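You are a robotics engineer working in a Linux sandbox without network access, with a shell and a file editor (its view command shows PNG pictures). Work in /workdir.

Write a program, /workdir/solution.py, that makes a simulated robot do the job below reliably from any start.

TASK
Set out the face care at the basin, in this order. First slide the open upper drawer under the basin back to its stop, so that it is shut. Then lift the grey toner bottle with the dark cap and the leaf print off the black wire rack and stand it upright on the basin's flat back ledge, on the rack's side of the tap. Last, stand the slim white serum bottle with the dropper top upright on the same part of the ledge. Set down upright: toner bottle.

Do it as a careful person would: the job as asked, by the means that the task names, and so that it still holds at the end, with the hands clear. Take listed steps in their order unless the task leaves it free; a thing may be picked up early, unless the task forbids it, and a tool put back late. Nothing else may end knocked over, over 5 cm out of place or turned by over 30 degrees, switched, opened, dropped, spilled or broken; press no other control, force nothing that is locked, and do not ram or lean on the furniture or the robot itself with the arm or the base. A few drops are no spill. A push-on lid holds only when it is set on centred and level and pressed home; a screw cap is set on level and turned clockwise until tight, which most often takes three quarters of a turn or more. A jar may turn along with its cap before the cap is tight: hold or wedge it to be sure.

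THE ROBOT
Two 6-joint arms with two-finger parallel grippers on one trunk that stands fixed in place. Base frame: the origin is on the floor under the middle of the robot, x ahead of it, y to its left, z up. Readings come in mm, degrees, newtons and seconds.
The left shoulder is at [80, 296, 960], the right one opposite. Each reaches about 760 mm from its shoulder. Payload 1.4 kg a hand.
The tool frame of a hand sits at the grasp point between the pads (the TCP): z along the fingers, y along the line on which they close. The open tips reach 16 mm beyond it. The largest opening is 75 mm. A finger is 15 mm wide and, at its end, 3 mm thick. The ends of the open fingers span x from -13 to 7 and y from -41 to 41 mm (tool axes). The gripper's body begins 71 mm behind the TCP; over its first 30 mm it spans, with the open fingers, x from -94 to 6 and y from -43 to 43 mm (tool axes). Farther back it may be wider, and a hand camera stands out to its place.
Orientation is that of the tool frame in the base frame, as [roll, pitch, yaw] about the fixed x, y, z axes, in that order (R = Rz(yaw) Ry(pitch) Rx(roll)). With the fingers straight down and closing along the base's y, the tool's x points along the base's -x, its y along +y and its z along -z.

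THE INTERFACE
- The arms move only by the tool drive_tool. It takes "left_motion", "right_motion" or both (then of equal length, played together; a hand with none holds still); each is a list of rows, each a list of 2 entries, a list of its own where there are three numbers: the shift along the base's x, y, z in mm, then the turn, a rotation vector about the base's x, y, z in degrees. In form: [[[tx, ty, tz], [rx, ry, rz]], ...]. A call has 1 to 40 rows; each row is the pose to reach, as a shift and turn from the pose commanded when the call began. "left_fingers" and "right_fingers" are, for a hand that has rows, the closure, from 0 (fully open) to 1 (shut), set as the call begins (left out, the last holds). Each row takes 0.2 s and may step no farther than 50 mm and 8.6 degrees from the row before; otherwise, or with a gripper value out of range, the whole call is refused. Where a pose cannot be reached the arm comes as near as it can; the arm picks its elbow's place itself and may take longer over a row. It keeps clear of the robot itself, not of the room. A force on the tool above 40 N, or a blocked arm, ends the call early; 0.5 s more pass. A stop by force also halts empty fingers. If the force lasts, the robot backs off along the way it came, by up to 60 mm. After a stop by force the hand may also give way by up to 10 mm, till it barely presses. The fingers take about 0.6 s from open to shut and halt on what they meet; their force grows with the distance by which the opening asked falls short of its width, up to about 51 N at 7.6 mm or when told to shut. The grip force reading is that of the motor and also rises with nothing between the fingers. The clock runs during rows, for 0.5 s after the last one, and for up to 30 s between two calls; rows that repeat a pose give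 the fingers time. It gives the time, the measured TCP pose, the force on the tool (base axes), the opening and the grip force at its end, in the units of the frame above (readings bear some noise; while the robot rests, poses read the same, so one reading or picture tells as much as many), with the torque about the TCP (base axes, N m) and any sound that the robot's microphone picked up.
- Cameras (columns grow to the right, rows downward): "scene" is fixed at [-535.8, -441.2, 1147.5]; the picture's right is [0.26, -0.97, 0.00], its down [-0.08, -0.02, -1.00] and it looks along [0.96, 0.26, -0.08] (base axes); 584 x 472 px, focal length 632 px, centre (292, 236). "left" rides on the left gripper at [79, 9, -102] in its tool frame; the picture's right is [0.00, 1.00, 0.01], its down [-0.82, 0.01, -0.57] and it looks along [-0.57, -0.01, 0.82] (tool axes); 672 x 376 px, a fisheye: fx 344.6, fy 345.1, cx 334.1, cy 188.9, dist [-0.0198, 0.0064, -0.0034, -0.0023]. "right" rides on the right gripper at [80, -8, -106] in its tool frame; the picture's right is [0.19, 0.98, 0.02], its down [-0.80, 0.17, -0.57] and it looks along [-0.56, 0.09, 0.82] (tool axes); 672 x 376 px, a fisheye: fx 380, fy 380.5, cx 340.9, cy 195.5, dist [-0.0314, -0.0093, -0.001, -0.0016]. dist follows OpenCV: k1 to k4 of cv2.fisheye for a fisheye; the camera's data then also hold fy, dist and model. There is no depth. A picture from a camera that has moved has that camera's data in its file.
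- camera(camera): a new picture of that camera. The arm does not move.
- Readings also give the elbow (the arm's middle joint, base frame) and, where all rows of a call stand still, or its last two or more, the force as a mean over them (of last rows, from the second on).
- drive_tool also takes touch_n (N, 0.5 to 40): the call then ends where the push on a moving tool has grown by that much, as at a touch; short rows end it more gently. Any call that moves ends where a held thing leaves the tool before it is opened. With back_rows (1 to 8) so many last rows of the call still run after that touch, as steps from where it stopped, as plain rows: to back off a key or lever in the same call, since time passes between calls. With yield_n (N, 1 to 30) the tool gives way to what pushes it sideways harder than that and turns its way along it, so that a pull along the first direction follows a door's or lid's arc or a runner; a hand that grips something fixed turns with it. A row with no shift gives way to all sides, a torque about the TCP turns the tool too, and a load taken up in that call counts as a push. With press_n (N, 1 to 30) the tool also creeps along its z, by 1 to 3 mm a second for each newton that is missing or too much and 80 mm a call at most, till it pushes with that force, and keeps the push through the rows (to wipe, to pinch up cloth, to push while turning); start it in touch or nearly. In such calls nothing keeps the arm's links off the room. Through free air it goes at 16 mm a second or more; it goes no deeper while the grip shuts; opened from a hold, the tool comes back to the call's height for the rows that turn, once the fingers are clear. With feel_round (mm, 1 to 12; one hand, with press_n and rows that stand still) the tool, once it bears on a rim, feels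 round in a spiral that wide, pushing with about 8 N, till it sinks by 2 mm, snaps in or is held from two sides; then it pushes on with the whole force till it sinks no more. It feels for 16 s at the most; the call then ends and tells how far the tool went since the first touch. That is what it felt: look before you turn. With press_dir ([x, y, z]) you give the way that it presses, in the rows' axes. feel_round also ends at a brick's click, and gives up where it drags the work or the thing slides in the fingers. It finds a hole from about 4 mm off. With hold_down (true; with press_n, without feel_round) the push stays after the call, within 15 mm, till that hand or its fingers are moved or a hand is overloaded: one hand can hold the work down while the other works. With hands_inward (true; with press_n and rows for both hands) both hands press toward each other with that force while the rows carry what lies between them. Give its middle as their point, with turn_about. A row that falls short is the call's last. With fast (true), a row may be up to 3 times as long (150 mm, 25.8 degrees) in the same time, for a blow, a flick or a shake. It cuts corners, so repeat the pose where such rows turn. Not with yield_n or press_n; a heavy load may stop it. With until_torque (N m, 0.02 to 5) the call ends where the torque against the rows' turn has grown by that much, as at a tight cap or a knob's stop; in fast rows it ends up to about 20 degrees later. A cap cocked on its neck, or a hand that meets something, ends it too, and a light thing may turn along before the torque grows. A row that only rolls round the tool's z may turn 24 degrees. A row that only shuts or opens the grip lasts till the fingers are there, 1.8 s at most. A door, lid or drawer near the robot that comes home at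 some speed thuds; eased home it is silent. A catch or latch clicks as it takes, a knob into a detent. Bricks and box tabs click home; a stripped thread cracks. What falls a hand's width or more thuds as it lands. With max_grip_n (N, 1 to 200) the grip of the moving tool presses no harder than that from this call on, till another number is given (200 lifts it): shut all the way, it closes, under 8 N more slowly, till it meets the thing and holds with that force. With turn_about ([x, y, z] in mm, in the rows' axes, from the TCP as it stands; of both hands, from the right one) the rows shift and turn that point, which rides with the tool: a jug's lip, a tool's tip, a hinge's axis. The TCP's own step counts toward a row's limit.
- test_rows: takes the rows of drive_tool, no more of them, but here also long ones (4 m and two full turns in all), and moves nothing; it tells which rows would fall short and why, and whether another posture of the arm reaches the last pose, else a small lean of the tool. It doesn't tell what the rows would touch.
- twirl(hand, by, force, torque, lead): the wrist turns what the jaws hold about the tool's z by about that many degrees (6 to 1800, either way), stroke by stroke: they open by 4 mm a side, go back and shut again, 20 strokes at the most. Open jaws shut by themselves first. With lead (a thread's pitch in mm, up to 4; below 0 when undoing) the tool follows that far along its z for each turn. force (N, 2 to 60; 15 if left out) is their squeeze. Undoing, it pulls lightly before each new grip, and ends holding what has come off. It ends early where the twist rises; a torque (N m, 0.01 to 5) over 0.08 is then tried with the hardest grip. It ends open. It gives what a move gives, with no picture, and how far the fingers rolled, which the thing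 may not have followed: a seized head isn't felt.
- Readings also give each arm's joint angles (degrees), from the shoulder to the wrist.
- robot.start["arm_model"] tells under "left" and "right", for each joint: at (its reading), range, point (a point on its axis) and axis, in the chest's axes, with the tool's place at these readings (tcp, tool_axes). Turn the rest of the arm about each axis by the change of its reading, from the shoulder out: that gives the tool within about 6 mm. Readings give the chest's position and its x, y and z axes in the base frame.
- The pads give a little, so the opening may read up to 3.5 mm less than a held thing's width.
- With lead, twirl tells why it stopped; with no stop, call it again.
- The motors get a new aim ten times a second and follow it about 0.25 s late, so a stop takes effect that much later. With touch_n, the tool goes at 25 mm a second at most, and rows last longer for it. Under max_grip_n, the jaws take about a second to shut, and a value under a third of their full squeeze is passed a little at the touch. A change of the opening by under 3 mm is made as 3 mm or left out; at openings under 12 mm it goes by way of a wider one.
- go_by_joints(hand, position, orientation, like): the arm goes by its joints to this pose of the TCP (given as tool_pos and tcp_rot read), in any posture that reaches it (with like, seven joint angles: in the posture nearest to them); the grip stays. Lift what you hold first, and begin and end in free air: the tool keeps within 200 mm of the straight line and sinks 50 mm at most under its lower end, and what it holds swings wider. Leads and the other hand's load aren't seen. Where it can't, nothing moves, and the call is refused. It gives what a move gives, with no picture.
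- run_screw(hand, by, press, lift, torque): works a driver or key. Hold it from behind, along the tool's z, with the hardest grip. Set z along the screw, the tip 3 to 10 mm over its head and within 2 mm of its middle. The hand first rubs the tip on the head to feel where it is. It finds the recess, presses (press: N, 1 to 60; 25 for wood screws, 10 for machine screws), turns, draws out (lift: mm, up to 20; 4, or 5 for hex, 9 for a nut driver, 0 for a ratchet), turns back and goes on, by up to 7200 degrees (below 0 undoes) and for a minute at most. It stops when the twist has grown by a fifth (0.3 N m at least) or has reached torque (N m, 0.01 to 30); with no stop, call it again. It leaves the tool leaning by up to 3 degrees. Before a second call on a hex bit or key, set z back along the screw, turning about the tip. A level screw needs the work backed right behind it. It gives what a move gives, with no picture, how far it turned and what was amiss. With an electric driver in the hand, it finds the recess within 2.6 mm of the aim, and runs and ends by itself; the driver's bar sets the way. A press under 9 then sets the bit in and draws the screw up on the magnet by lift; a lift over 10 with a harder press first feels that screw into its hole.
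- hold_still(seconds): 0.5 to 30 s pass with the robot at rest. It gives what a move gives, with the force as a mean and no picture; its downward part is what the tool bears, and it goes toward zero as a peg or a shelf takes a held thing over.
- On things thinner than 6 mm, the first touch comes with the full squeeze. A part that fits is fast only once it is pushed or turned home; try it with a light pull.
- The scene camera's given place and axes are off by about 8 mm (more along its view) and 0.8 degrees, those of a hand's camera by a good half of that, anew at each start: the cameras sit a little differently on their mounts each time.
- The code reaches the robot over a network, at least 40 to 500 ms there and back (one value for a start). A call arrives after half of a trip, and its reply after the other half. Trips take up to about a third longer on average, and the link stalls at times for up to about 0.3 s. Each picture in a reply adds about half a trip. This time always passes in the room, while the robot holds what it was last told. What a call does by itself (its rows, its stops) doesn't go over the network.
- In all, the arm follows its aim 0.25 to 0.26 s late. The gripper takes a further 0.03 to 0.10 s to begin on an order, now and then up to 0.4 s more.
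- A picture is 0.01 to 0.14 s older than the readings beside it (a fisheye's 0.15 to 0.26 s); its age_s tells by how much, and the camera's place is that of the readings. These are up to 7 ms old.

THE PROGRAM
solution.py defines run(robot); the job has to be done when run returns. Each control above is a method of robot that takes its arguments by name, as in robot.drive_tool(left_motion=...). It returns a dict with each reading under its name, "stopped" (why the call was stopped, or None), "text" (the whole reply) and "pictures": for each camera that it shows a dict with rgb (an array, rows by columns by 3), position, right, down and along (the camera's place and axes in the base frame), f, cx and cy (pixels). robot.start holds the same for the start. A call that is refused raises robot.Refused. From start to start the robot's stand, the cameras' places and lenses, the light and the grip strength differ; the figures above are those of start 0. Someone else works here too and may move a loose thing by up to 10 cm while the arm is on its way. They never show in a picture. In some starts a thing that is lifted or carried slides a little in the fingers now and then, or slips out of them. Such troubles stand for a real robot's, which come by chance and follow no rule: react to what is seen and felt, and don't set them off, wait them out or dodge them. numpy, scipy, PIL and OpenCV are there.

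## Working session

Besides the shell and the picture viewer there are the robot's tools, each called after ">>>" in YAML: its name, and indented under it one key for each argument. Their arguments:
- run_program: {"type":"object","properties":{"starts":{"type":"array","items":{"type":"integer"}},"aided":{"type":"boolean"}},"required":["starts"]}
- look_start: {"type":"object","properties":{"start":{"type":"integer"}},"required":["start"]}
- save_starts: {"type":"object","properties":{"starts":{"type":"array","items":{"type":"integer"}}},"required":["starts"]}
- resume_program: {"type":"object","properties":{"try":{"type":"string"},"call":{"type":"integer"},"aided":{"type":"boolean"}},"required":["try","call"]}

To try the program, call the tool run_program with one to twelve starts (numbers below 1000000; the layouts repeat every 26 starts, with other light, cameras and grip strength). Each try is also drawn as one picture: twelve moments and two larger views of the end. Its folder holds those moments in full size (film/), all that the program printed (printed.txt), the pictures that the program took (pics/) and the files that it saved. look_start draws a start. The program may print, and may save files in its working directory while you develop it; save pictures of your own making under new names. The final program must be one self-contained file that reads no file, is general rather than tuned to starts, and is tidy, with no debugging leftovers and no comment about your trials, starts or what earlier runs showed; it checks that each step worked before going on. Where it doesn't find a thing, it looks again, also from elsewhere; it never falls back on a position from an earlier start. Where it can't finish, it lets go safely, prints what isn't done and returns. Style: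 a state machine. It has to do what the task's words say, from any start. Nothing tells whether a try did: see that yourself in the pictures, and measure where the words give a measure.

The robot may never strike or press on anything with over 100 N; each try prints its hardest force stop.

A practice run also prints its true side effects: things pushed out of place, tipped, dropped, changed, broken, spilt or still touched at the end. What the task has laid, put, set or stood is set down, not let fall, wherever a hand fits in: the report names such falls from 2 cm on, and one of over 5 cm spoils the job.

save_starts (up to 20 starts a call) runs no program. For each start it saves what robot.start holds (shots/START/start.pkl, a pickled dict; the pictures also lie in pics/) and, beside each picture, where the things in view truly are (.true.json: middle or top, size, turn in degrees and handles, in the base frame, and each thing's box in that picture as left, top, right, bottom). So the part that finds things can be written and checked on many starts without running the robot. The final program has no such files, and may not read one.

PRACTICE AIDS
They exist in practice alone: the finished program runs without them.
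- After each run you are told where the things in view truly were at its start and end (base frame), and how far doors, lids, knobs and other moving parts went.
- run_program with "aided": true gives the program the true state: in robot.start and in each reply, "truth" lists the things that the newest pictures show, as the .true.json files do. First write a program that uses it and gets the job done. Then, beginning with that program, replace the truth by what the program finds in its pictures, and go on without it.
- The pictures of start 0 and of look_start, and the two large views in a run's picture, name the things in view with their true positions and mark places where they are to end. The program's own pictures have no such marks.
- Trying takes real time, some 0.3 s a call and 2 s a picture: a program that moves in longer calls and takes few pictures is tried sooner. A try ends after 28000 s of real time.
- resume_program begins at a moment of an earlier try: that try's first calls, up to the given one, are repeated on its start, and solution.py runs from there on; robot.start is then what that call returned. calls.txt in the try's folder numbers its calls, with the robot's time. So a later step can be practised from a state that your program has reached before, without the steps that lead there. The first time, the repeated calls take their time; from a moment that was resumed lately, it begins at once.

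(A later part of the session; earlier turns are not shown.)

```bash
cd /workdir/dev && cat parts/p4.py
```

```text
# ------------------------------------------------------------------------------------ planning

FINGERS = len(finger_balls(0))
RUN_UP = 25             # from where the hand closes in on the drawer
STANDOFF = 80           # from where the hand closes in on a bottle
PLAY = 8                # how much wider than the bottle the fingers open at least
LOWEST_GRIP = 44        # keeps the fingers over the rack's rail
SKIM, LIFT = 7, 38      # how high a bottle is moved within the rack, and out of it
HOVER = 22              # how high it arrives over the ledge
SLIDE = 15              # how far it may sink in the fingers unseen
WISHES = {"toner": (-50, 0, 0), "serum": (15, 0, 0)}
Push = namedtuple("Push", "cost arm shut")
Grasp = namedtuple("Grasp", "cost name aside level width gap reserve heading pitch depth")


def crowding(clearance, wanted):
    return np.maximum(0, 1 - clearance / wanted) ** 2


def strain(joints):
    return crowding(joint_room(joints), 25) + 10 * crowding(joint_room(joints), 6)


def plan_route(world, arm, goal, gap, margin=25):
    """Joint rows to the goal through free air, by way of a point in between where needed."""
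    start, solids = arm.joints(), np.vstack([world.fixtures(), world.things()])
    weights = np.array([1, 1, .8, .5, .4, .2])
    ends = world.clearances(arm, np.array([start, goal]), gap, solids).min(1) - 3

    def rows(vias, count):
        return np.concatenate([np.linspace(start, vias, count, axis=-2), np.linspace(vias, goal, count, axis=-2)], -2)

    best = vias = (start + goal)[None] / 2
    for spread in (10, 20, 40, 40, 20, 10, 5, 0):
        path = rows(vias, 18)
        wanted = np.minimum(ends[0] + norm((path - start) * weights, axis=-1), ends[1] + norm((path - goal) * weights, axis=-1))
        clear = world.clearances(arm, path.reshape(-1, 6), gap, solids).min(1).reshape(len(vias), -1)
        lack = (np.minimum(wanted, margin) - clear).max(1).clip(0)
        order = np.argsort(30 * lack + norm(np.diff(path, axis=1) * weights, axis=-1).sum(1))
        best = vias[order[:3]]
        if lack[order[0]] == 0:
            break
        vias = world.random.choice(best, 100) + spread * world.random.normal(size=(100, 6))
        vias = np.vstack([best, vias.clip(JOINT_LOW + 6, JOINT_HIGH - 10)])
    if clear[order[0]].min() < min(4, *ends):
        raise Setback("there is no clear way")
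    legs = ((start, best[0]), (best[0], goal))
    return np.vstack([np.linspace(a, b, int(norm((b - a) * np.sqrt(weights)) / 3) + 2)[1:] for a, b in legs])


def plan_look(world, arm, targets, eye, margin=25):
    """Joints at which the hand's camera, as near to eye as may be, sees the targets past the open fingers."""
    count, mount = 8000, arm.mount()
    eyes = eye + world.random.normal(size=(count, 3)) * world.random.uniform(15, 130, (count, 1))
    x, y, z = (targets.mean(0) - eyes).T
    heading, pitch, roll = 14 * world.random.normal(size=(3, count))
    poses = aim(eyes, angle(y, x) + heading, angle(-z, np.hypot(x, y)) + 33 + pitch, roll) @ shift(*-mount[:3, 3])
    joints = arm.solve(poses)
    cost = norm(eyes - eye, axis=1) / 100 + 8 * (1 - arm.window.shows(into(poses @ mount, targets)).mean(1)) + strain(joints)
    best = np.argsort(cost)[:1200]
    clear = world.clearances(arm, joints[best], FULL_GAP, np.vstack([world.fixtures(), world.things()])).min(1)
    sight = out_of(world.room(), np.linspace(eyes[best], targets.mean(0), 12, axis=1))
    blocked = gaps(np.insert(sight, 3, 25, -1), world.body(arm)).min((1, 2)) < 0
    choice = np.argmin(cost[best] + 30 * crowding(clear, 1.5 * margin) + 3 * blocked)
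    if clear[choice] < margin / 2 or joint_room(joints[best[choice]]) < 0:
        raise Setback("there is no place to look from")
    return joints[best[choice]]


def plan_push(world, arm):
    """The pose at which the shut fingers hold the drawer against its stop, with room and little give.

    They may bear on its face or on its handle, but must still do so if they are somewhat off.
    """
    x, z, heading, pitch, roll = world.random.uniform((-380, -165, 30, 0, -180), (65, -98, 150, 90, 180), (30000, 5)).T
    poses = aim(vector(x, LIP_FRONT, z), heading, pitch, roll) @ shift(z=-15)
    openings = np.linspace(0, world.opening + RUN_UP, 3)
    poses = poses[joint_room(arm.solve(shift(y=-openings)[:, None] @ poses)).min(0) > 4]
    errors = shift(x=(0, -15, -15, 15, 15), z=(0, -10, 10, -10, 10))[:, None]
    x, y, z, r = np.moveaxis(carried(errors @ poses, finger_balls(0)), -1, 0)
    on_handle = (LIP_LOW - r / 2 < z) & (z < LIP_HIGH + r / 2) & (LIP_LEFT - r < x) & (x < LIP_RIGHT + r)
    free = (np.where(on_handle, LIP_FRONT, DRAWER_FACE) - y - r).min(-1)
    poses = (shift(y=free[0]) @ poses)[np.ptp(free, axis=0) < 10]
    close = gaps(carried(poses, np.vstack([arm.hand_balls(), finger_balls(0)])), FURNITURE).min((1, 2))
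    poses, close = poses[close > 6][:1500], close[close > 6][:1500]
    if not len(poses):
        return Push(np.inf, arm, None)
    joints = arm.solve(shift(y=-openings)[:, None] @ poses)
    cost = strain(joints).max(0) + 8 * crowding(close, 16)
    for opening, stage in zip(openings, joints):
        clear = world.clearances(arm, stage, 0, np.vstack([FURNITURE, drawer_solids(min(opening, world.opening))]))
        cost += 6 * crowding(clear[:, :-FINGERS].min(1), 35)
    cost += norm(levers(joints[0], arm.side) @ world.room()[:3, 1] / (8, 8, 8, 1, 1, 1), axis=1)
    return Push(cost.min(), arm, poses[cost.argmin()])


def hold(feet, level, heading, pitch, depth):
    """Tool poses that have a bottle at feet depth mm beyond the grasp point, at that level."""
    return aim(feet + vector(0, 0, level), heading, pitch) @ shift(2, 0, -depth)


def bottle_balls(world, name):
    kind, (_, _, radius, height) = BOTTLES[name], world.belief[name]
    levels, ways = np.linspace(radius, height - 8, 9), np.arange(8) * np.pi / 4
    girths = np.minimum(radius * np.interp(levels / height, *kind.profile.T[:2]), height - levels)
    return np.vstack([vector(0, 0, levels, girths), vector((radius - 3) * np.cos(ways), (radius - 3) * np.sin(ways), 3, 3)])


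def rate_spots(world, arm, name, level, pitch, others, count=12):
    """Costs and foot poses of the best spots on the ledge for the bottle, held at that level and pitch."""
    radius, headings = world.belief[name][2], np.arange(56, 170, 7)
    x, y = grid(*(np.linspace(-1, 1, n) * (half - radius - 2) for half, n in zip(LEDGE, (13, 5))))
    feet, margin = vector(x, y, 0), np.minimum(LEDGE[0] - abs(x), LEDGE[1] - abs(y)) - radius
    poses = hold(feet[:, None], level + np.array([0, HOVER])[:, None, None], headings, pitch, 6)
    joints, solids = arm.solve(poses), np.vstack([FURNITURE, others[others[:, 4] < RACK_FLOOR]])
    beside = gaps(vector(x, y, 30, radius), others).min(1, initial=99)
    cost = norm(feet - WISHES[name], axis=1) / 120 + 8 * crowding(beside, 22) + crowding(margin, 12)
    cost = cost[:, None] + strain(joints).max(0)
    rough = cost + 8 * crowding(gaps(carried(poses, arm.hand_balls()), solids).min((0, 3, 4)), 16)
    places = np.argsort(rough.min(1))[:count, None]
    ways = np.argsort(rough)[places, [0, 1]]
    clear = world.clearances(arm, joints[:, places, ways], 2 * radius + PLAY, solids).min((0, -1))
    cost = cost[places, ways] + 8 * crowding(clear, 16)
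    return cost.min(1), frame(place=feet[places[:, 0]]) @ turn("z", headings[cost.argmin(1).choose(ways.T)])


def plan_spot(world, load, later):
    """The foot pose on the ledge that suits the held bottle and leaves a good place for the later ones."""
    name, others = load.name, world.things(but=load.name)
    costs, spots = rate_spots(world, load.arm, name, load.grasp.level, load.grasp.pitch, others, 30)
    for i in np.flatnonzero(costs < costs.min() + 5):
        taken = np.vstack([others, bottle_solids(BOTTLES[name], spots[i, :3, 3], *world.belief[name][2:])])
        for other in set(later) & set(world.floors):
            costs[i] += min(rate_spots(world, load.arm, other, LOWEST_GRIP, 10, taken)[0].min() - 20, 0)
    return spots[costs.argmin()]


def hand_clearance(arm, poses, gap, solids):
    """The fingers' distance from the solids; the rest of the hand is less well known and counts half."""
    clear = gaps(carried(poses, np.vstack([arm.hand_balls(), finger_balls(gap)])), solids).min(-1)
    return np.minimum(clear[..., :-FINGERS].min(-1) / 2, clear[..., -FINGERS:].min(-1))


def brushing(world, arm, poses, gap, names):
    """What it costs the hand to come near these bottles; the light ones must not be touched."""
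    cost = np.zeros(poses.shape[1:-2])
    for name in names:
        clear = hand_clearance(arm, poses, gap, bottle_solids(BOTTLES[name], *world.bottle(name))).min(0)
        cost += 2.5 * crowding(clear, 7) + 2 * np.maximum(0, -clear) / BOTTLES[name].weight ** 2
    return cost


def plan_grasp(world, arm, name, aside=None):
    """The grasp, on the body or on the cap, that keeps clearest of the neighbours.

    Unless the bottle is only to be moved aside, the grasp should also bear a slide and suit the ledge.
    """
    kind, (foot, radius, height) = BOTTLES[name], world.bottle(name)
    borders, widths = kind.profile[:, 0] * height, kind.profile[:, 1] * 2 * radius
    levels = (0, max(LOWEST_GRIP, borders[1] - 34)), (0, borders[1] - 18), (kind.neck, borders[kind.neck] + 10.5)
    heading, pitch, depth = grid(np.arange(44, 180, 2), np.arange(-21, 43, 3), (3, 9))
    pitches, others, grasps = np.arange(-21, 43, 7), world.things(but=name), []
    onward = shift(z=LIFT) if aside is None else shift(*aside - foot + Z * SKIM)

    def squeeze(poses, gap):
        return (brushing(world, arm, poses, gap, world.neighbours(name))
                + 8 * crowding(hand_clearance(arm, poses, gap, FURNITURE).min(0), 7))

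    for row, level in levels:
        reserve, width = borders[row + 1] - level + 9, widths[row]
        poses = hold(foot, level, heading, pitch, depth + np.array([[0], [15], [35], [STANDOFF]]))
        holding = np.array([poses[0], onward @ poses[0]])
        joints, after = arm.solve(poses), strain(arm.solve(holding[1]))
        cost = strain(joints[:3]).max(0) + strain(joints[3]).clip(0, 4) / 4
        cost += (2 * depth / width) ** 2 + abs(pitch - 20) / 80
        if aside is None:
            landings = [rate_spots(world, arm, name, level, each, others)[0].min() for each in pitches]
            cost += np.interp(pitch, pitches, landings) + 36 * crowding(reserve, 36) + after.clip(0, 2)
        else:
            cost += after
        best = np.argsort(cost)[:1000]
        cost = cost[best] + squeeze(holding[:, best], width - 2) / 5
        cost += 8 * crowding(world.clearances(arm, joints[2, best], width, world.fixtures())[:, :-FINGERS].min(1), 14)
        for play in (PLAY, 1.5 * PLAY, 2.2 * PLAY):
            total = cost + squeeze(poses[:, best], width + play) + 2 * crowding(play, 14)
            i = best[total.argmin()]
            grasps.append(Grasp(total.min() if joint_room(joints[0, i]) > 0 else np.inf, name, aside,
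                                level, width, width + play, reserve, heading[i], pitch[i], depth[i]))
    return min(grasps, key=lambda grasp: grasp.cost)


def plan_elbow_room(world, arm, name, mover):
    """A free place close by for the mover, such that the fingers get past the neighbours to the bottle's body."""
    foot, radius, _ = world.bottle(mover)
    steps = vector(*grid(np.arange(-34, 35, 2), np.arange(-20, 21, 2), [0]))
    ways = np.insert(np.linspace(foot, foot + steps, 4, axis=1) + Z * (radius + 6), 3, radius, -1)
    clear = gaps(ways, np.vstack([FURNITURE, world.things(but=mover)])).min(-1)
    cost = 4 * crowding(clear[:, -1], 6) + (clear[:, 0] - clear.min(1)) / 2 + norm(steps, axis=1) / 80
    steps, cost = steps[cost < cost.min() + 3], cost[cost < cost.min() + 3]
    target, girth, _ = world.bottle(name)
    poses = hold(target, LOWEST_GRIP + 3, *grid(np.arange(48, 180, 4), (0, 18)), np.array([[9], [27], [45]]))
    effort, gap = strain(arm.solve(poses)).max(0), 2 * girth + 1.5 * PLAY
    if mover == name:
        effort = effort + brushing(world, arm, frame(place=steps[:, None]) @ poses[:, None], gap, world.neighbours(name))
    else:
        effort += brushing(world, arm, poses, gap, set(world.neighbours(name)) - {mover}).clip(0, 4)
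        effort = effort + brushing(world, arm, frame(place=-steps[:, None]) @ poses[:, None], gap, [mover])
    return foot + steps[np.argmin(cost + effort.min(1))]


def plan_next_grasp(world, arm, name, edged):
    """A bottle that is hemmed in is first edged aside; where even that is too tight, its neighbours are."""
    def after_moving(mover=None, *more):
        if mover is None:
            return plan_grasp(world, arm, name)
        first = plan_grasp(world, arm, mover, plan_elbow_room(world, arm, name, mover))
        with world.supposing(mover, first.aside):
            return first._replace(cost=first.cost + toll(mover) + after_moving(*more).cost)

    def toll(mover):
        return 1.5 if mover == name else 4

    close = [other for other in world.neighbours(name) if norm(world.bottle(other)[0] - world.bottle(name)[0]) < 65]
    grasp = after_moving()
    for movers in [[name]] + [[other] for other in close] + [close] * (len(close) > 1):
        if grasp.cost > 1.5 * sum(map(toll, movers)) and not edged & set(movers):
            grasp = min(grasp, after_moving(*movers), key=lambda each: each.cost)
    return grasp


def plan_carry(world, load, spot):
    """Poses of the bottle's foot from where it is to just over the spot: up, across, down and in."""
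    arm, foot = load.arm, load.foot()
    first = np.r_[foot[:3, 3], heading_of(foot[:, 0])]
    last = np.r_[spot[:3, 3] + Z * HOVER, heading_of(spot[:, 0])]
    solids, balls = np.vstack([world.fixtures(), world.things(but=load.name)]), bottle_balls(world, load.name)

    def feet_at(points):
        return frame(place=points[..., :3]) @ turn("z", points[..., 3])

    def judge(ways, whole):
        feet = feet_at(np.linspace(ways[:, :-1], ways[:, 1:], 8, False, axis=2).reshape(len(ways), -1, 4))
        joints = arm.solve(load.tool_at(feet))
        cost = 4 * crowding(gaps(carried(feet, balls), solids).min((-1, -2)), 12) + strain(joints) / 2
        for slid in (SLIDE / 2, SLIDE):
            cost += 1.5 * crowding(gaps(carried(shift(z=-slid) @ feet, balls[-8:]), solids).min((-1, -2)).clip(0), 8)
        if whole:
            clear = world.clearances(arm, joints.reshape(-1, 6), arm.gap, solids).min(1)
            cost += 2 * crowding(clear, 12).reshape(cost.shape)
        lengths = np.repeat(norm(np.diff(ways, axis=1), axis=-1), 8, 1) / 8
        return cost[:, 8:].max(1) + ((cost + .15) * lengths).sum(1) / 40

    count = 600
    bearing, distance, lift = world.random.uniform((0, 15, 30), (2 * np.pi, 110, 52), (count, 3)).T
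    ways = np.tile([first] * 3 + [last] * 3, (count, 1, 1))
    ways[:, 2] += vector(distance * np.cos(bearing), distance * np.sin(bearing), 0, 0)
    ways[:, 1:3, 3] += world.random.normal(size=(count, 1)) * (4, 14)
    ways[:, 3:5] += world.random.normal(size=(count, 1, 4)) * (25, 25, 0, 10)
    ways[:, 1:4, 2] = first[2] + lift[:, None]
    best = ways[np.argsort(np.concatenate([judge(part, False) for part in np.split(ways, 6)]))[:40]]
    free = np.array([(0, 0, 0, 0), (.3, .3, .6, .3), *[(1, 1, 1, 1)] * 3, (0, 0, 0, 0)])
    for spread in (14, 10, 10, 7, 7, 5, 4, 3):
        change = spread * free * world.random.normal(size=(80, 6, 4)) * world.random.integers(2, size=(80, 6, 1))
        ways = np.concatenate([best, world.random.choice(best, 80) + change])
        best = ways[np.argsort(judge(ways, True))[:5]]
    return feet_at(best[0, 1:])
```

```bash
cd /workdir/dev && cat parts/p5.py; cat tail.py; cat build.sh; cat sm.py
```

```text
# --------------------------------------------------------------------------- the state machine

STEPS = {"drawer": "shutting the drawer", "toner": "standing the toner on the ledge",
         "serum": "standing the serum on the ledge"}
SHUT_WITHIN, PUSH_LIMIT, LEAST_RESERVE, SETBACKS = 4, 34, 14, 8


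def block(xs, ys, zs):
    return vector(*grid(np.linspace(*xs, 7), np.linspace(*ys, 2), np.linspace(*zs, 4)))


# What is to be seen, and two places to see it from.
RACK_SIGHT = block((45, 185), (-10, 55), (165, 310)), (220, -260, 230), (20, -270, 230)
LEDGE_SIGHT = block((-90, 90), (-40, 40), (0, 130)), (40, -280, 110), (190, -240, 120)


class Job:
    """Each state is a method that returns the next one; a Setback leads to recover."""

    def __init__(self, robot):
        self.robot, self.world = robot, World(robot)
        self.todo, self.setbacks = list(STEPS), 0
        self.restart = self.find_room
        self.arm = self.lifter = self.grasp = self.load = self.way = self.spot = None
        self.pushed, self.edged = False, set()

    def run(self):
        state = self.restart
        while state and self.setbacks < SETBACKS + 4:
            try:
                state = state()
            except (Setback, self.robot.Refused) as trouble:
                print(f"{state.__name__}: {trouble}")
                self.setbacks += 1
                state = self.recover
        print("Not done: " + ", ".join(STEPS[step] for step in self.todo) if self.todo else "The job is done.")

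    def travel(self, joints, gap=FULL_GAP, margin=25):
        if gap < self.arm.gap - 3:
            self.arm.set_gap(gap)
        self.arm.follow(plan_route(self.world, self.arm, joints, gap, margin), gap)

    def look(self, targets, eye, margin=25, least=25):
        """Looks from near eye; the more has gone wrong, the farther afield."""
        eye = eye + 25 * min(self.setbacks, 2) * self.world.random.normal(size=3)
        self.travel(plan_look(self.world, self.arm, targets, eye, margin), margin=margin)
        view = self.arm.picture()
        if not self.world.study(view, self.arm, least):
            raise Setback("the furniture is not where it was expected")
        return view

    def use(self, arm):
        if self.arm not in (None, arm):
            self.travel(self.arm.home)
        self.arm = arm

    def withdraw(self):
        """Draws the hand back along the fingers, as far as the arm can follow."""
        poses = self.arm.hand() @ shift(z=-np.arange(0, STANDOFF + 1, 10))
        joints = self.arm.solve(poses)
        clear = self.world.clearances(self.arm, joints, self.arm.gap, self.world.fixtures()).min(1)
        fit = (joint_room(joints) > min(0, joint_room(joints[0]) - 1)) & (clear > min(4, clear[0] - 2))
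        self.arm.glide(poses[fit.cumprod() > 0][-1])

    def stands_on_ledge(self, name):
        if self.world.floors.get(name) != 0:
            return False
        foot, radius, _ = self.world.bottle(name)
        return (np.abs(foot[:2]) + radius - 3 < LEDGE).all()

    def watch_load(self):
        """Makes sure that the bottle is still held, and sees how it sits."""
        if self.arm.gap < 6:
            raise Setback(f"the {self.load.name} has left the fingers")
        view = self.arm.picture()
        self.load.track(view)
        return view

    def find_room(self):
        world = self.world
        for arm in world.arms if self.setbacks else ():
            arm.send([arm.sent @ turn("z", 25 * (-1) ** self.setbacks)])
        view = world.scene_picture()
        world.guess_room([view] + [arm.picture() for arm in world.arms])
        if not world.study(view, least=120):
            raise Setback("the basin is not in sight")
        opening = world.drawer_opening(view)
        world.opening = 100 if opening is None else opening
        self.lifter = world.arms[int(world.room()[1, 3] > 0)]
        self.use(self.lifter)
        self.look(block((-200, 150), (0, 60), (0, 190)), (100, -400, 200), 45, 120)
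        return self.measure_drawer

    def measure_drawer(self):
        world, self.restart = self.world, self.measure_drawer
        pushed, self.pushed = self.pushed, False
        if not pushed:
            push = min((plan_push(world, arm) for arm in world.arms), key=lambda p: p.cost + (p.arm is not self.arm))
            if push.arm is not self.arm:
                self.use(push.arm)
                self.look(block((-300, 100), (-100, 60), (0, 190)), (-100, -480, 170), 45, 120)
        view = self.look(block((LIP_LEFT, LIP_RIGHT), (LIP_FRONT - world.opening - 20, -330), (-100, 0)), (-100, -600, 120))
        opening = world.drawer_opening(view)
        if opening is None:
            raise Setback("the drawer's handle is not in sight")
        world.opening = opening
        if opening <= SHUT_WITHIN:
            self.todo.remove("drawer")
            return self.find_bottles
        if pushed:
            raise Setback(f"the drawer is still {opening:.0f} mm out")
        return self.push_drawer

    def push_drawer(self):
        world, arm = self.world, self.arm
        shut = plan_push(world, arm).shut
        if shut is None:
            raise Setback("the drawer is out of reach")
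        goal = out = world.opening + RUN_UP
        self.travel(arm.solve(shift(y=-goal) @ shut), gap=0)
        arm.settle(shift(y=-goal) @ shut, 3)
        while out > LIP_FRONT - DRAWER_FACE and out - goal < 80 and norm(arm.feel("force")) < PUSH_LIMIT:
            step = np.clip(out / 4, 6, 14)
            goal -= step
            arm.glide(shift(y=-goal) @ shut, step=80, insist=0)
            before, out = out, shut[1, 3] - arm.hand()[1, 3]
            if out < 6 and before - out < step / 3:
                break
        world.opening, self.pushed = max(out, 0), True
        arm.glide(shift(y=-out - 60) @ shut)
        return self.measure_drawer

    def find_bottles(self):
        world, self.restart = self.world, self.find_bottles
        self.use(self.lifter)
        views = [self.look(RACK_SIGHT[0], eye) for eye in RACK_SIGHT[1:]]
        world.survey(views, RACK_FLOOR)
        world.study(views[-1], self.arm)
        if len(world.floors) < len(BOTTLES) or world.floors[self.todo[0]] == 0:
            world.survey([self.look(LEDGE_SIGHT[0], eye) for eye in LEDGE_SIGHT[1:]], 0)
        for name in self.todo[:1] if self.setbacks else BOTTLES:
            if name not in world.floors:
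                raise Setback(f"the {name} is not seen standing anywhere")
        return self.check_ledge if self.stands_on_ledge(self.todo[0]) else self.choose_grasp

    def choose_grasp(self):
        self.grasp = plan_next_grasp(self.world, self.arm, self.todo[0], self.edged)
        if self.grasp.cost == np.inf:
            raise Setback(f"the {self.grasp.name} is out of reach")
        return self.approach

    def approach(self):
        world, arm, name, grasp = self.world, self.arm, self.grasp.name, self.grasp

        def target(back):
            return hold(world.bottle(name)[0], grasp.level, grasp.heading, grasp.pitch, grasp.depth + back)

        far = next((back for back in range(STANDOFF, 45, -10) if joint_room(arm.solve(target(back))) > 1), 45)
        self.travel(arm.solve(target(far)), grasp.gap)
        for back in (far, 40, 20, 0):
            arm.settle(target(back), 1.5 + back / 30)
            view = arm.picture()
            world.study(view, arm)
            for other in world.floors if back == far and not self.setbacks else [name] if back > 20 else []:
                likeness, share = world.looks_like(other, view)
                if likeness < LIKE / 2 and share > (.3 if other == name else .9):
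                    raise Setback(f"the {other} is no longer where it was")
        arm.settle(target(0))
        return self.grip

    def grip(self):
        arm, name = self.arm, self.grasp.name
        arm.set_gap(0)
        if not -7 < arm.gap - self.grasp.width < 3:
            raise Setback(f"the {name} is not squarely in the fingers")
        self.load, arm.weight = Load(arm, self.grasp), BOTTLES[name].weight
        return self.lift if self.grasp.aside is None else self.edge_aside

    def edge_aside(self):
        load = self.load
        self.edged.add(load.name)
        self.spot = frame(load.origin[:3, :3], self.grasp.aside)
        self.arm.glide(*load.tool_at(shift(z=SKIM) @ np.array([load.foot(), self.spot])), step=4)
        return self.set_down

    def lift(self):
        world, arm, load = self.world, self.arm, self.load
        self.spot = plan_spot(world, load, self.todo[1:])
        top, *self.way = plan_carry(world, load, self.spot)
        arm.glide(load.tool_at(top))
        self.watch_load()
        if load.reserve() < LEAST_RESERVE and self.setbacks < SETBACKS - 2 and norm((top - load.origin)[:2, 3]) < 30:
            print(f"lift: the {load.name} has slid in the fingers and is put back for a new grip")
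            self.spot, self.setbacks = load.origin, self.setbacks + 1
            return self.set_down
        arm.settle(load.tool_at(top), 6)
        return self.carry

    def carry(self):
        self.arm.glide(*self.load.tool_at(np.array(self.way)), step=10)
        return self.set_down

    def set_down(self):
        world, arm, load = self.world, self.arm, self.load
        world.floors.pop(load.name, None)
        world.study(self.watch_load(), arm)
        above = shift(z=6) @ load.tool_at(self.spot)
        arm.settle(above, 2.5)
        start = arm.hand()[2, 3]
        for depth in range(7, 35, 3):
            arm.glide(shift(z=start - above[2, 3] - depth) @ above, step=3, insist=0)
            if depth - (start - arm.hand()[2, 3]) > (5 if load.foot()[2, 3] < self.spot[2, 3] + 3 else 12):
                break
        else:
            raise Setback(f"nothing bears the {load.name}")
        return self.release

    def release(self):
        world, arm, name = self.world, self.arm, self.load.name
        arm.relax()
        world.floors[name] = self.spot[2, 3]
        world.belief.assume(name, [*self.load.foot()[:2, 3], *world.belief[name][2:]], [2.5, 2.5, .3, 1])
        self.load = None
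        arm.set_gap(arm.gap + PLAY)
        self.withdraw()
        return self.check_ledge if world.floors[name] == 0 else self.find_bottles

    def check_ledge(self):
        world, step = self.world, self.todo[0]
        view = self.look(*LEDGE_SIGHT[:2])
        if any(floor == 0 and world.looks_like(name, view)[0] < LIKE for name, floor in world.floors.items()):
            world.survey([view, self.look(*LEDGE_SIGHT[::2])], 0)
        self.todo = [name for name in WISHES if not self.stands_on_ledge(name)]
        if step in self.todo:
            raise Setback(f"the {step} is not standing on the ledge")
        return self.find_bottles if self.todo else None

    def recover(self):
        """A held bottle is taken on to the ledge. An empty hand backs off, and the step begins anew."""
        arm = self.arm
        if self.load and arm.gap > 6:
            self.watch_load()
            return self.lift if self.grasp.aside is None else self.edge_aside
        if self.load:
            self.world.floors.pop(self.load.name, None)
            self.load = None
        if arm:
            arm.relax()
            if self.grasp and arm.gap < self.grasp.width + PLAY - 3:
                arm.set_gap(max(arm.gap, self.grasp.width) + PLAY)
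            if arm.gap < FULL_GAP - 5:
                self.withdraw()
        return self.restart if self.setbacks < SETBACKS else None


def run(robot):
    Job(robot).run()


# ======== development logging ========
import pickle, time, traceback
np.set_printoptions(precision=1, suppress=True, linewidth=200)
_G = []; _JL = []; _L = []; _N = [0]; _REC = []; _J = [None]
def log(*a): _L.append(' '.join(('%.2f' % x if isinstance(x, (float, np.floating)) else str(x)) for x in a))
def hpr(M):
    h = angle(M[1, 2], M[0, 2]); p = angle(-M[2, 2], np.hypot(*M[:2, 2])); r = inv(aim(M[:3, 3], h, p)) @ M
    return np.r_[M[:3, 3], h, p, angle(r[1, 0], r[0, 0])]
def _draw(view, pose, edges, tag=''):
    im = ((view.picture['rgb'] / 255.) ** .75 * 255).astype(np.uint8)
    if edges is not None:
        r, c = view.cells(view.pixel(into(pose, edges[:, :3]))); ok = view.free[r, c] > 0; im[r[ok], c[ok]] = (255, 0, 0)
    if 'dist' in view.picture: im = im[::-1, ::-1]
    _N[0] += 1; cv2.imwrite(f'v{_N[0]:02d}.jpg', im[:, :, ::-1], [1, 92])
def _wrap(cls, name, after):
    f = getattr(cls, name) if cls else globals()[name]
    def g(*a, **k):
        r = f(*a, **k); after(r, *a, **k); return r
    g.__name__ = name
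    if cls: setattr(cls, name, g)
    else: globals()[name] = g
_ab = Belief.absorb
def _absorb(self, view, camera, edges, names, least):
    arm = _J[0].arm; ok = arm is not None; h = arm.hand() if ok else None
    n = _ab(self, view, camera, edges, names, least); _draw(view, camera(), edges(), '')
    log(f'   v{_N[0]:02d} n', n, 'jump', twist_of(inv(h) @ arm.hand())[:3] if ok else '', *[f'{k[:2]}{self[k]}' for k in names if k in ('toner', 'serum', 'slip')])
    return n
Belief.absorb = _absorb
_wrap(World, 'locate', lambda r, w, name, views, *a: log('   locate', name, r, name in w.floors and (w.belief[name], int(w.floors[name]))))
_wrap(World, 'drawer_opening', lambda r, w, v: log('   opening', r))
_wrap(None, 'plan_grasp', lambda r, *a: log('   grasp', r.name, r.cost, r.aside, np.array(r[3:])))
_wrap(Load, 'track', lambda r, l, v: (_draw(v, inv(l.grip()) @ l.arm.mount(), l.marks), log(f'   v{_N[0]:02d} track', r, l.slip, len(l.marks))))
_wrap(World, 'looks_like', lambda r, w, n, v: log('   like', n, *r))
_wrap(None, 'plan_push', lambda r, *a: log('   push', r.arm.name, r.cost, None if r.shut is None else hpr(r.shut)))
class _Robot:
    def __init__(s, r): s.r = r; s.start = r.start; s.Refused = r.Refused; _REC.append(('start', {}, r.start))
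    def __getattr__(s, n):
        def f(**k):
            r = getattr(s.r, n)(**k); _REC.append((n, k, r)); return r
        return f
_sd = Arm.send
def _send(self, poses, gap=None, **k):
    try: _sd(self, poses, gap, **k)
    finally:
        R = self.world.readings; tr = ''
        for t in R.get('truth', []):
            if t['name'] == 'upper vanity drawer' and _J[0].todo[:1] == ['drawer']: tr += f" dr {t['now']}"
            if t['name'].endswith('bottle') and t['centre'][2] > 760 and t.get('tilt', 0) > 1: tr += f" {t['name'].split()[-2][:3]}tilt {t['tilt']}"
        if _J[0].load:
            ld = _J[0].load; tr += f" foot {ld.foot()[:3, 3]}"; le = [t for t in _REC[0][2].get('truth', []) if t['name'] == 'basin ledge']
            for t in R.get('truth', []):
                if le and t['name'] == f'face {ld.name} bottle' and t['centre'][2] > 760:
                    W = shift(*le[0].get('top', le[0].get('centre'))) @ turn('z', self.belief['room'][3])
                    tr += f" true{into(W, np.array(t['centre']))[0] - (ld.foot() @ shift(z=t['size'][2] / 2))[:3, 3]}"
        snd = [l for l in R['text'].split('\n') if 'sound' in l.lower() or 'heard' in l.lower()]
        log('  ', len(_REC) - 1, f"t{R['time']:.0f}", self.name[0], len(poses), hpr(self.hand()), 'F', (self.world.room()[:3, :3].T @ self.feel('force')).round().astype(int), 'g', self.gap, tr, R['stopped'] or '', *snd)
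Arm.send = _send
for _n in [n for n, f in vars(Job).items() if callable(f) and f.__code__.co_argcount == 1 and n not in ('run', 'withdraw', 'watch_load')]:
    def _mk(n, f):
        def g(self): log(n); return f(self)
        g.__name__ = n; return g
    setattr(Job, _n, _mk(_n, getattr(Job, _n)))
_fo = Arm.follow
def _follow(self, path, *a, **k):
    q = self.joints(); _fo(self, path, *a, **k)
    _JL.append((len(_REC) - 1, q, path[-1], self.joints(), joints_for(self.sent, self.side) - joints_for(self.reading(), self.side), self.way, self.sag, self.bearing))
Arm.follow = _follow
def run(robot):
    try:
        _J[0] = Job(_Robot(robot)); _J[0].run()
    except Exception: print(traceback.format_exc()[-700:])
    finally:
        open('out.txt', 'w').write(__import__('re').sub(' +', ' ', '\n'.join(_L)).replace('[ ', '[').replace('array', '') + '\n'); pickle.dump(_JL, open('jl.pkl', 'wb')); pickle.dump(_REC, open('rec.pkl', 'wb'))
#!/bin/bash
# build.sh [dev]
cd /workdir/dev; cat parts/p?.py > sol.py
if [ -n "$1" ]; then cat sol.py $@ > ../solution.py; else cp sol.py ../solution.py; fi
import sys,glob,re
# short summary of runs
for r in sorted(glob.glob(f'/workdir/runs/{sys.argv[1]}_start*')):
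    if sys.argv[2:] and r.split('start')[-1] not in sys.argv[2:]: continue
    L=open(r+'/out.txt').read().split('\n'); print('==',r.split('/')[-1]); st=''; o=[]; last=''; tl={}; F=0
    for l in L:
        if l and l[0]!=' ':
            if st in('lift','carry','set_down','edge_aside') and 'true' in last: o.append(st[0]+re.search(r'true(\[.*?\])',last)[1].split()[-1][:-1])
            if st=='set_down' and 'foot' in last: o.append('ft'+re.search(r'foot (\[.*?\])',last)[1])
            if st=='push_drawer': o.append(f'pushF{F:.0f}')
            elif F>22: o.append(f'{st}F{F:.0f}')
            if tl: o.append(st[:5]+str(tl).replace("'",''))
            st=l; tl={}; F=0; last=''
            if l=='recover': o.append('RECOVER')
            if l=='grip': o.append('\n  |')
        m=re.match(r' \d+ t\d+ .* F \[(.*?)\]',l)
        if m:
            F=max(F,sum(int(x)**2 for x in m[1].split())**.5); last=l
            for n,t in re.findall(r'(\w+)tilt (\d+)',l): tl[n]=max(tl.get(n,0),int(t))
            if st=='grip': o.append('g'+re.search(r' g ([\d.]+)',l)[1][:-1])
        m=re.match(r' v\d+ track ([-\d.]+) \[(.*)\] (\d+)',l)
        if m: s=m[2].split(); o.append(f'T({m[1]},{s[2]},{s[4]})')
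    print(*o)
```

```bash
cd /workdir/dev && python3 sm.py 014; ls /workdir/runs | tail -30
```

```text
== 014_start28
pushF9 
  | g22.0 e0.2 T(0.71,-1.4,1.8) s3.1 ft[65.2 38.9 162.9] set_d{ton: 3} relea{ton: 3} 
  | g38.4 T(0.00,0.,0.) l-0.4 c0.2 T(0.84,-0.,0.1) s1.4 ft[-48.7 -8.5 -0.3] 
  | g26.2 T(0.92,-0.2,0.1) l0.7 c0.2 T(0.68,-0.2,0.1) s3.8 ft[52.6 -12.6 -2.8] set_d{ser: 2} relea{ser: 2}
== 014_start31
pushF10 
  | g21.6 e-0.9 T(0.91,0.,0.) s ft[69.9 40.4 164.5] set_d{ton: 2} relea{ton: 2} 
  | g37.8 T(0.12,0.,0.) l-1.1 c0.2 T(0.85,0.,0.) s-0.1 ft[-49.1 0.8 -0.4] 
  | g25.8 T(0.81,0.,0.) l-0.2 c-0.2 T(0.79,0.,0.) s0.8 ft[10. -13. -0.8]
== 014_start32
pushF11 
  | g21.2 e-0.7 T(0.74,0.,0.) s-0.6 ft[67.1 38. 165.6] 
  | g36.5 T(0.00,0.,0.) l c-5.9 T(0.67,-5.,-0.1) s0.9 ft[-50.5 12.7 0.1] 
  | g24.2 T(0.91,0.,0.) l-0.2 c-27.6 carry{ser: 2} T(0.32,-8.3,-2.4) s-17.8 ft[9.4 -10.3 18.3] set_d{ser: 3} relea{ser: 2}
== 014_start34
pushF9 
  | g22.4 e-0.1 T(0.72,0.,0.) s ft[71.6 40. 165. ] 
  | g38.4 T(0.41,0.,0.) l-4.2 c-2.4 T(0.73,-3.7,1.4) s ft[-37.2 -10.5 0. ] 
  | g24.4 T(0.79,0.,0.) l-0.5 c0.1 T(0.63,0.,0.) s2.3 ft[53.2 -14.1 -2.3]
== 014_start35
pushF9 
  | g22.1 T(0.79,0.6,-0.7) ft[150.1 41.3 165.2] 
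  | g21.3 e-0.7 T(0.93,0.,0.) s0.7 ft[101.9 21.1 163.3] 
  | g37.5 T(0.93,0.,0.) l0.4 c-0.6 T(0.81,0.,0.) s2.8 ft[56.7 23.5 0.2] 
  | g24.4 T(0.92,0.,0.) l-0.3 c-0.6 T(0.69,0.1,0.) s1.2 ft[63.6 -28.4 -1.2]
== 014_start36
pushF12 
  | g20.9 e T(0.75,0.,0.) s-0.5 ft[64.1 39.1 165.1] RECOVER 
  | g36.1 T(0.23,0.,0.) l-0.5 c0.1 T(0.78,0.,0.) s-0.1 ft[-50.9 0.5 0.6] 
  | g23.9 T(0.66,-25.6,0.9) l-26.8 T(0.99,-25.6,0.9) s0.2 ft[171.5 10.8 165.3] set_d{ser: 3} relea{ser: 3} RECOVER 
  | g23.6 T(0.54,-21.7,3.9) l-40.2 lift{ser: 4} T(0.98,-21.7,3.9) s-16.2 ft[169.5 13.4 181.7] set_d{ser: 10} relea{ser: 10} 
  | g23.6 T(0.71,0.5,0.2) l0.4 c-0.3 T(0.66,0.1,0.) s ft[42.1 -13. -2.5]
== 014_start37
pushF14 
  | g22.1 e0.3 T(0.76,0.,0.) s ft[71.3 36.9 164. ] 
  | g38.6 T(0.29,0.,0.) l-28.1 c-28.9 T(0.66,0.,0.) s-26.4 ft[-54.2 7. 27.4] set_d{ton: 3} relea{ton: 3} 
  | g25.4 T(0.93,0.,0.) l1.2 c-2.3 T(0.82,-2.,-0.2) s1.1 ft[9.5 -14.3 -0.6]
== 014_start39
pushF11 
  | g22.0 e1.1 T(0.67,0.2,-0.4) s ft[68.8 40.2 163. ] 
  | g37.8 T(0.16,0.,0.) l-0.5 c0.4 T(0.77,-0.2,0.2) s2.9 ft[-39.6 -8.8 -2.9] 
  | g25.6 T(0.84,0.,0.) l c T(0.73,0.,0.) s3.9 ft[40.9 -13.5 -3.4]
== 014_start40
pushF11 
  | g0.0 grip{ton: 5} RECOVER recov{ton: 5} 
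  | g21.8 e-0.9 T(0.90,0.,0.) s ft[67. 40.8 164.5] 
  | g36.8 T(0.00,0.,0.) l-1.4 c0.5 T(0.81,0.,0.) s0.4 ft[-49. -11.2 1.1] 
  | g26.2 T(0.83,0.,0.) l-0.8 c-0.4 T(0.68,0.1,0.1) s1.1 ft[52.3 -13.3 -1.1] set_d{ser: 2} relea{ser: 2}
== 014_start45
pushF13 
  | g0.0 grip{ton: 6} RECOVER recov{ton: 5} 
  | g21.5 e-3.6 T(0.09,0.,0.) s5.4 ft[62. 44.1 160.7] 
  | g37.4 T(0.00,0.,0.) l6.6 lift{sha: 11} c carry{sha: 90} T(0.52,3.4,2.) s6.7 ft[55.8 1.2 -5.7] set_d{ton: 3, sha: 90} relea{ton: 3, sha: 90} check{sha: 90} find_{sha: 90} appro{sha: 90} 
  | g15.5 grip{sha: 90} e1.4 edge_{sha: 90} T(0.86,0.,0.) s2.3 ft[125.6 -1.5 163.7] set_d{sha: 90} relea{sha: 90} find_{sha: 90} appro{sha: 90} 
  | g24.4 grip{sha: 90} T(0.92,0.,0.) l0.4 lift{sha: 90} c0.4 carry{sha: 90} T(0.51,-0.1,0.4) s0.9 ft[20.2 -28.4 0.1] set_d{sha: 90} relea{sha: 90}
008_start12
008_start18
008_start2
008_start7
009_start0
010_start0
011_start15
011_start26
011_start3
011_start9
012_start15
012_start16
012_start26
012_start3
013_start15
013_start17
013_start19
013_start2
013_start4
013_start9
014_start28
014_start31
014_start32
014_start34
014_start35
014_start36
014_start37
014_start39
014_start40
014_start45
```

```bash
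cd /workdir/dev && cut -c1-200 /workdir/runs/014_start45/out.txt | sed -n '/find_bottles/,$p' | head -130
```

```text
find_bottles
 26 t52 r 26 [115.5 -203.4 256.6 138.5 27.6 -9.5] F [-7 4 4] g 74.40 
 v08 n 280 jump [-2.2 2. -0.4]
 28 t57 r 20 [84.2 -192.6 216.9 84.9 18.4 16. ] F [9 -1 -3] g 74.40 
 v09 n 230 jump [0.1 2.3 0.3]
 locate micellar water 0.67 (([129.6, 37.5, 21.7, 164.1]), 164)
 locate shampoo 0.76 (([63.3, 1. , 14.6, 65.7]), 164)
 locate serum 0.73 (([161.3, 6.5, 13.1, 121.8]), 164)
 locate toner 0.58 (([84.6, 31.9, 20.1, 117. ]), 164)
 v10 n 440 jump [0.1 0.2 0.1] se[161.4 7. 13. 121.4] to[84.9 32.7 19.7 117.1]
choose_grasp
 grasp toner 14.90 None [107.1 20.9 28.9 19. 106. -6. 9. ]
 grasp toner 3.47 [64.9 42.7 164. ] [107.1 20.9 28.9 19. 104. -15. 9. ]
 grasp toner 12.23 None [62.8 39.5 57.1 27. 100. -6. 9. ]
 grasp micellar water 1.33 [143. 41.4 164. ] [153.7 24.8 42.4 19.9 92. -15. 9. ]
 grasp toner 12.17 None [107.1 20.9 32.9 19. 114. -6. 3. ]
 grasp shampoo 1.90 [56.8 -2.4 164. ] [44. 29.2 46.8 7.5 92. -3. 9. ]
 grasp toner 14.90 None [107.1 20.9 28.9 19. 106. -6. 9. ]
 grasp micellar water 1.33 [143. 41.4 164. ] [153.7 24.8 42.4 19.9 92. -15. 9. ]
 grasp shampoo 1.49 [82.8 -4.4 164. ] [44. 29.2 46.8 7.5 90. -3. 9. ]
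 grasp toner 4.85 None [46.8 39.5 51.5 43. 92. -3. 9. ]
approach
 30 t78 r 4 [81.8 -191.4 216.7 85.1 18.3 16.2] F [2 0 -1] g 28.90 
 31 t83 r 24 [109.8 -51.8 256.2 105.9 -5.8 -0.6] F [-7 6 1] g 28.90 
 v11 n 187 jump [-0.5 -1.1 0.2] se[161.2 7.1 13. 121.3] to[84.2 29.9 19.6 116.2]
 like micellar water 0.88 0.64
 like shampoo 0.72 0.82
 like serum 0.82 0.96
 like toner 0.50 0.79
 33 t86 r 8 [99.4 -17.8 266.9 105.7 -6.2 0.2] F [6 -5 -1] g 28.90 
 34 t87 r 1 [98.4 -17. 266.4 106.1 -6.3 0.1] F [5 -5 -1] g 28.90 
 v12 n 172 jump [1.1 0.5 -0.7] se[161.2 7.2 13. 121.3] to[84.1 29.5 19.5 116.1]
 like toner 0.34 0.82
 36 t90 r 5 [91.9 1.7 267.3 106. -6.3 0.1] F [6 -7 -2] g 28.90 
 v13 n 152 jump [0.4 -0. 0. ] se[161. 6.9 13. 121.2] to[83.9 29.4 19.5 116.1]
 38 t93 r 5 [87.7 21. 269.1 105.9 -6.3 -0.1] F [5 -8 -1] g 28.90 
 39 t94 r 1 [87.6 21.3 269.9 105.9 -6.3 -0.1] F [6 -7 -2] g 28.90 
 40 t95 r 1 [86.5 21. 271. 105.9 -6. 0.3] F [-4 5 1] g 28.90 
 41 t95 r 1 [86.6 20.9 269.3 106. -6. 0.1] F [-5 5 2] g 28.90 
 v14 n 124 jump [-0.1 -1. 0.4] se[161. 6.7 13. 121. ] to[83.7 29.2 19.5 116.1]
 43 t98 r 1 [87.3 21.8 269.1 105.9 -6. 0. ] F [1 1 1] g 28.90 
 44 t98 r 1 [87. 21.6 269.4 105.9 -6.2 0. ] F [0 1 2] g 28.90 
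 45 t99 r 1 [86.9 21.7 269.2 105.9 -6.1 0.1] F [1 1 2] g 28.90 
 46 t100 r 1 [86.9 21.7 269.1 105.9 -6.2 0.1] F [0 1 2] g 28.90 
grip
 47 t102 r 4 [86. 21.2 270.3 106.2 -6.5 0.2] F [2 -1 1] g 0.00 tontilt 6 
recover
 48 t102 r 1 [87.3 22. 271.8 106. -6.8 0.4] F [-1 1 0] g 0.00 tontilt 5 
 49 t104 r 4 [86.6 21.9 269.6 106.2 -6.8 0.4] F [-1 1 1] g 28.90 
 50 t107 r 11 [108.1 -54. 255.9 106.2 -6.4 0.2] F [-8 8 1] g 28.90 
find_bottles
 51 t112 r 24 [188.3 -187.7 245.5 108.4 44.7 3.6] F [-2 2 0] g 75.10 
 v15 n 569 jump [-0.9 1.9 -0.4] se[160.8 6.6 13. 121. ] to[84.1 30.9 19.4 116.8]
 53 t118 r 16 [64.3 -166.1 209.3 81.9 13.3 17.2] F [-7 1 3] g 75.10 
 v16 n 444 jump [1.5 -0.1 -0.1] se[161. 6.5 13. 121. ] to[82.1 33.9 19.3 117.4]
 locate micellar water 0.69 (([128.9, 38.1, 21.7, 164.2]), 164)
 locate shampoo 0.69 (([62.7, 2.3, 14.6, 65.6]), 164)
 locate serum 0.69 (([160.7, 5.4, 13.1, 121.1]), 164)
 locate toner 0.78 (([82. , 38. , 20.1, 119.7]), 164)
 v17 n 446 jump [0.3 -0. 0.1] se[160.8 6.1 13. 120.4] to[81.8 38.5 20.3 118.6]
choose_grasp
 grasp toner 15.32 None [108.4 21.6 29.6 19.3 102. -6. 9. ]
 grasp toner 3.79 [63.8 42.5 164. ] [108.4 21.6 29.6 19.3 104. -15. 9. ]
 grasp toner 7.46 None [63.9 40.7 52.7 27. 100. -9. 9. ]
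 grasp micellar water 1.45 [144.8 42.1 164. ] [153.4 24.8 42.4 19.8 92. -15. 9. ]
 grasp toner 12.13 None [108.4 21.6 39.2 19.3 114. -6. 9. ]
 grasp shampoo 0.83 [83.1 -2.5 164. ] [44. 28.6 46.2 7.5 96. 0. 9. ]
 grasp toner 14.35 None [47.9 40.7 48.7 43. 94. -3. 9. ]
 grasp micellar water 1.45 [144.8 42.1 164. ] [153.4 24.8 42.4 19.8 92. -15. 9. ]
 grasp shampoo 0.83 [83.1 -2.5 164. ] [44. 28.6 46.2 7.5 96. 0. 9. ]
 grasp toner 4.23 None [47.9 40.7 52.7 43. 100. -3. 9. ]
approach
 55 t138 r 4 [63.6 -166. 204.6 81.7 13.1 16.9] F [1 1 0] g 29.20 
 56 t144 r 26 [102.1 -43.5 242.2 104.3 -14.5 -0.5] F [-6 4 -3] g 29.20 
 57 t145 r 2 [102.9 -43.1 242. 104. -14.3 -0.4] F [3 -3 -2] g 29.20 
 58 t146 r 2 [102. -44.3 243.6 104.1 -14.7 -0.5] F [1 0 -2] g 29.20 
 v18 n 201 jump [-1.7 -0.7 0.2] se[160.8 5.9 13. 120.5] to[82. 38.8 20.4 118.9]
 like toner 0.79 0.77
 60 t150 r 9 [93.9 -8.5 263.1 103.9 -15.4 -0. ] F [9 -9 -2] g 29.20 
 61 t150 r 2 [93.7 -7.5 263.5 104. -15.5 0.6] F [3 -4 0] g 29.20 
 62 t152 r 2 [93.4 -7.2 260.8 104.1 -15.1 0.2] F [3 -4 2] g 29.20 
 63 t152 r 1 [93.4 -6.9 259.9 104.1 -15. 0. ] F [6 -6 0] g 29.20 
 v19 n 174 jump [0.5 0.3 -0.1] se[160.7 6. 13. 120.5] to[82.1 38.5 20.3 118.9]
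 like toner 0.64 0.79
 65 t155 r 4 [89.1 12.4 262.8 103.9 -15.3 0. ] F [11 -11 0] g 29.20 
 v20 n 143 jump [0.8 -0.1 -0.5] se[160.5 6.3 13. 120.6] to[81.8 38.8 20.3 119. ]
 67 t158 r 5 [85. 31. 268.6 103.9 -15.2 -0.1] F [10 -10 -2] g 29.20 
 v21 n 128 jump [-0.2 -0. 0.1] se[160.8 6.3 13. 120.5] to[81.9 39. 20.3 119. ]
 69 t160 r 1 [84.9 31.3 268.8 103.8 -15.2 0. ] F [7 -7 0] g 29.20 
grip
 70 t162 r 4 [84.5 31.3 268.9 104. -15.2 0. ] F [6 -6 0] g 21.50 
edge_aside
 72 t164 r 7 [67.5 33.8 276.6 103.7 -14.7 0. ] F [6 -5 0] g 21.50 foot [65.9 40.7 171.6] true[-1.5 0.6 -3.6] 
set_down
 v22 track 0.09 [0. 0. 0. 0. 0. 0.] 300
 v23 n 99 jump [6.1 1.6 0.3] se[161.1 6.2 13. 120.3]
 74 t166 r 1 [64.9 34.6 268.2 104. -14.8 -0.6] F [-11 10 0] g 21.50 foot [64.2 42. 163.3] true[0.8 -0.5 2.7] 
 75 t167 r 2 [65.3 34.8 269.6 104.1 -14.6 -0.3] F [5 -6 -4] g 21.50 foot [64.3 41.6 164.6] true[0.5 -0.5 3.4] 
 76 t168 r 2 [65.2 34.7 271.1 104.1 -14.5 -0.2] F [2 -3 -2] g 21.50 foot [64.1 41.3 166.1] true[0.7 -0.3 2.9] 
 77 t169 r 1 [65.6 33.9 276.1 104.1 -14.9 -0. ] F [4 -5 -3] g 21.50 foot [63.9 41.2 171.1] true[1.2 -0.5 2.9] 
 78 t170 r 3 [65.7 34.2 274.4 103.9 -16.1 0.4] F [-5 5 1] g 21.50 foot [62.7 43.4 169.7] true[1.6 -1.6 4.3] 
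 79 t171 r 3 [66. 34.1 273.3 104. -16.3 0.6] F [-2 2 0] g 21.50 foot [62.6 43.6 168.6] true[1.5 -1.7 4.4] 
 80 t173 r 4 [65.7 34.9 266.2 103.9 -15.9 0.6] F [0 -1 -1] g 21.50 foot [62.5 43.7 161.4] true[2.5 -1.6 4.6] 
 81 t174 r 3 [65.7 34.8 265.4 104. -16.2 0.8] F [-6 6 1] g 21.50 foot [62. 44.1 160.7] true[3.4 -2.4 5.4] 
release
 82 t175 r 1 [64.6 33.9 264.1 104. -16.3 0.7] F [4 -5 0] g 21.50 foot [61.1 43.4 159.4] true[3.6 -2.2 6.7] 
 83 t176 r 4 [65. 34.1 264.4 104. -16.3 0.7] F [-1 0 0] g 29.20 
 84 t179 r 11 [82.8 -39.4 236.3 104.2 -16. 0.4] F [-5 6 -1] g 29.20 
find_bottles
 85 t184 r 20 [115.7 -188.2 238.3 146.3 12.9 -3.3] F [-5 4 1] g 75.10 
 v24 n 347 jump [-2.7 -0.2 -0.8] se[160.9 6.1 13. 120.4] to[63.6 42.8 20.5 119.6]
 87 t191 r 28 [93. -164.6 237.3 86.9 18.6 12. ] F [10 -3 -4] g 75.10 
 v25 n 398 jump [-0.4 0.5 -0.5] se[161. 6.1 13. 120.6] to[63.9 42.4 20.5 119.4]
 locate micellar water 0.69 (([129.6, 38.1, 21.7, 164.7]), 164)
 locate shampoo 0.45 (([159.1, 9.6, 14.6, 69.4]), 164)
 locate serum 0.69 (([160.7, 0.3, 13.1, 119.6]), 164)
 locate toner 0.84 (([63.7, 41.6, 20.1, 119.6]), 164)
 v26 n 400 jump [0.1 -0.1 -0. ] se[159.9 2.1 12.9 119.7] to[63.9 41.2 20.4 118.9]
choose_grasp
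 grasp toner 4.84 None [48. 40.8 52.8 43. 104. 0. 9. ]
approach
 89 t198 r 4 [92.3 -164.9 237.6 87. 18.5 12. ] F [0 0 1] g 52.90 
 90 t202 r 20 [85.6 -45. 210.9 103.8 0.1 -0.3] F [-1 1 2] g 52.90 
 v27 n 210 jump [0.2 -0.1 0. ] se[160.7 5.4 13. 120.3] to[64. 41.5 20.4 119. ]
 like toner 0.64 1.00
 92 t206 r 9 [75.9 -5.7 211.7 104.1 -0.3 -0. ] F [7 -8 0] g 52.90 
 v28 n 157 jump [-0.1 -0.3 -0.2] se[160.9 6. 13. 120.5] to[64. 41.3 20.3 119. ]
 like toner 0.54 1.00
 94 t209 r 4 [71.5 12.4 210.9 103.9 0.1 -0.1] F [12 -13 -2] g 52.90 
 v29 n 102 jump [1.7 -0.1 -0.3] se[160.7 6.3 13. 120.6] to[63.6 41.4 20.4 119. ]
```

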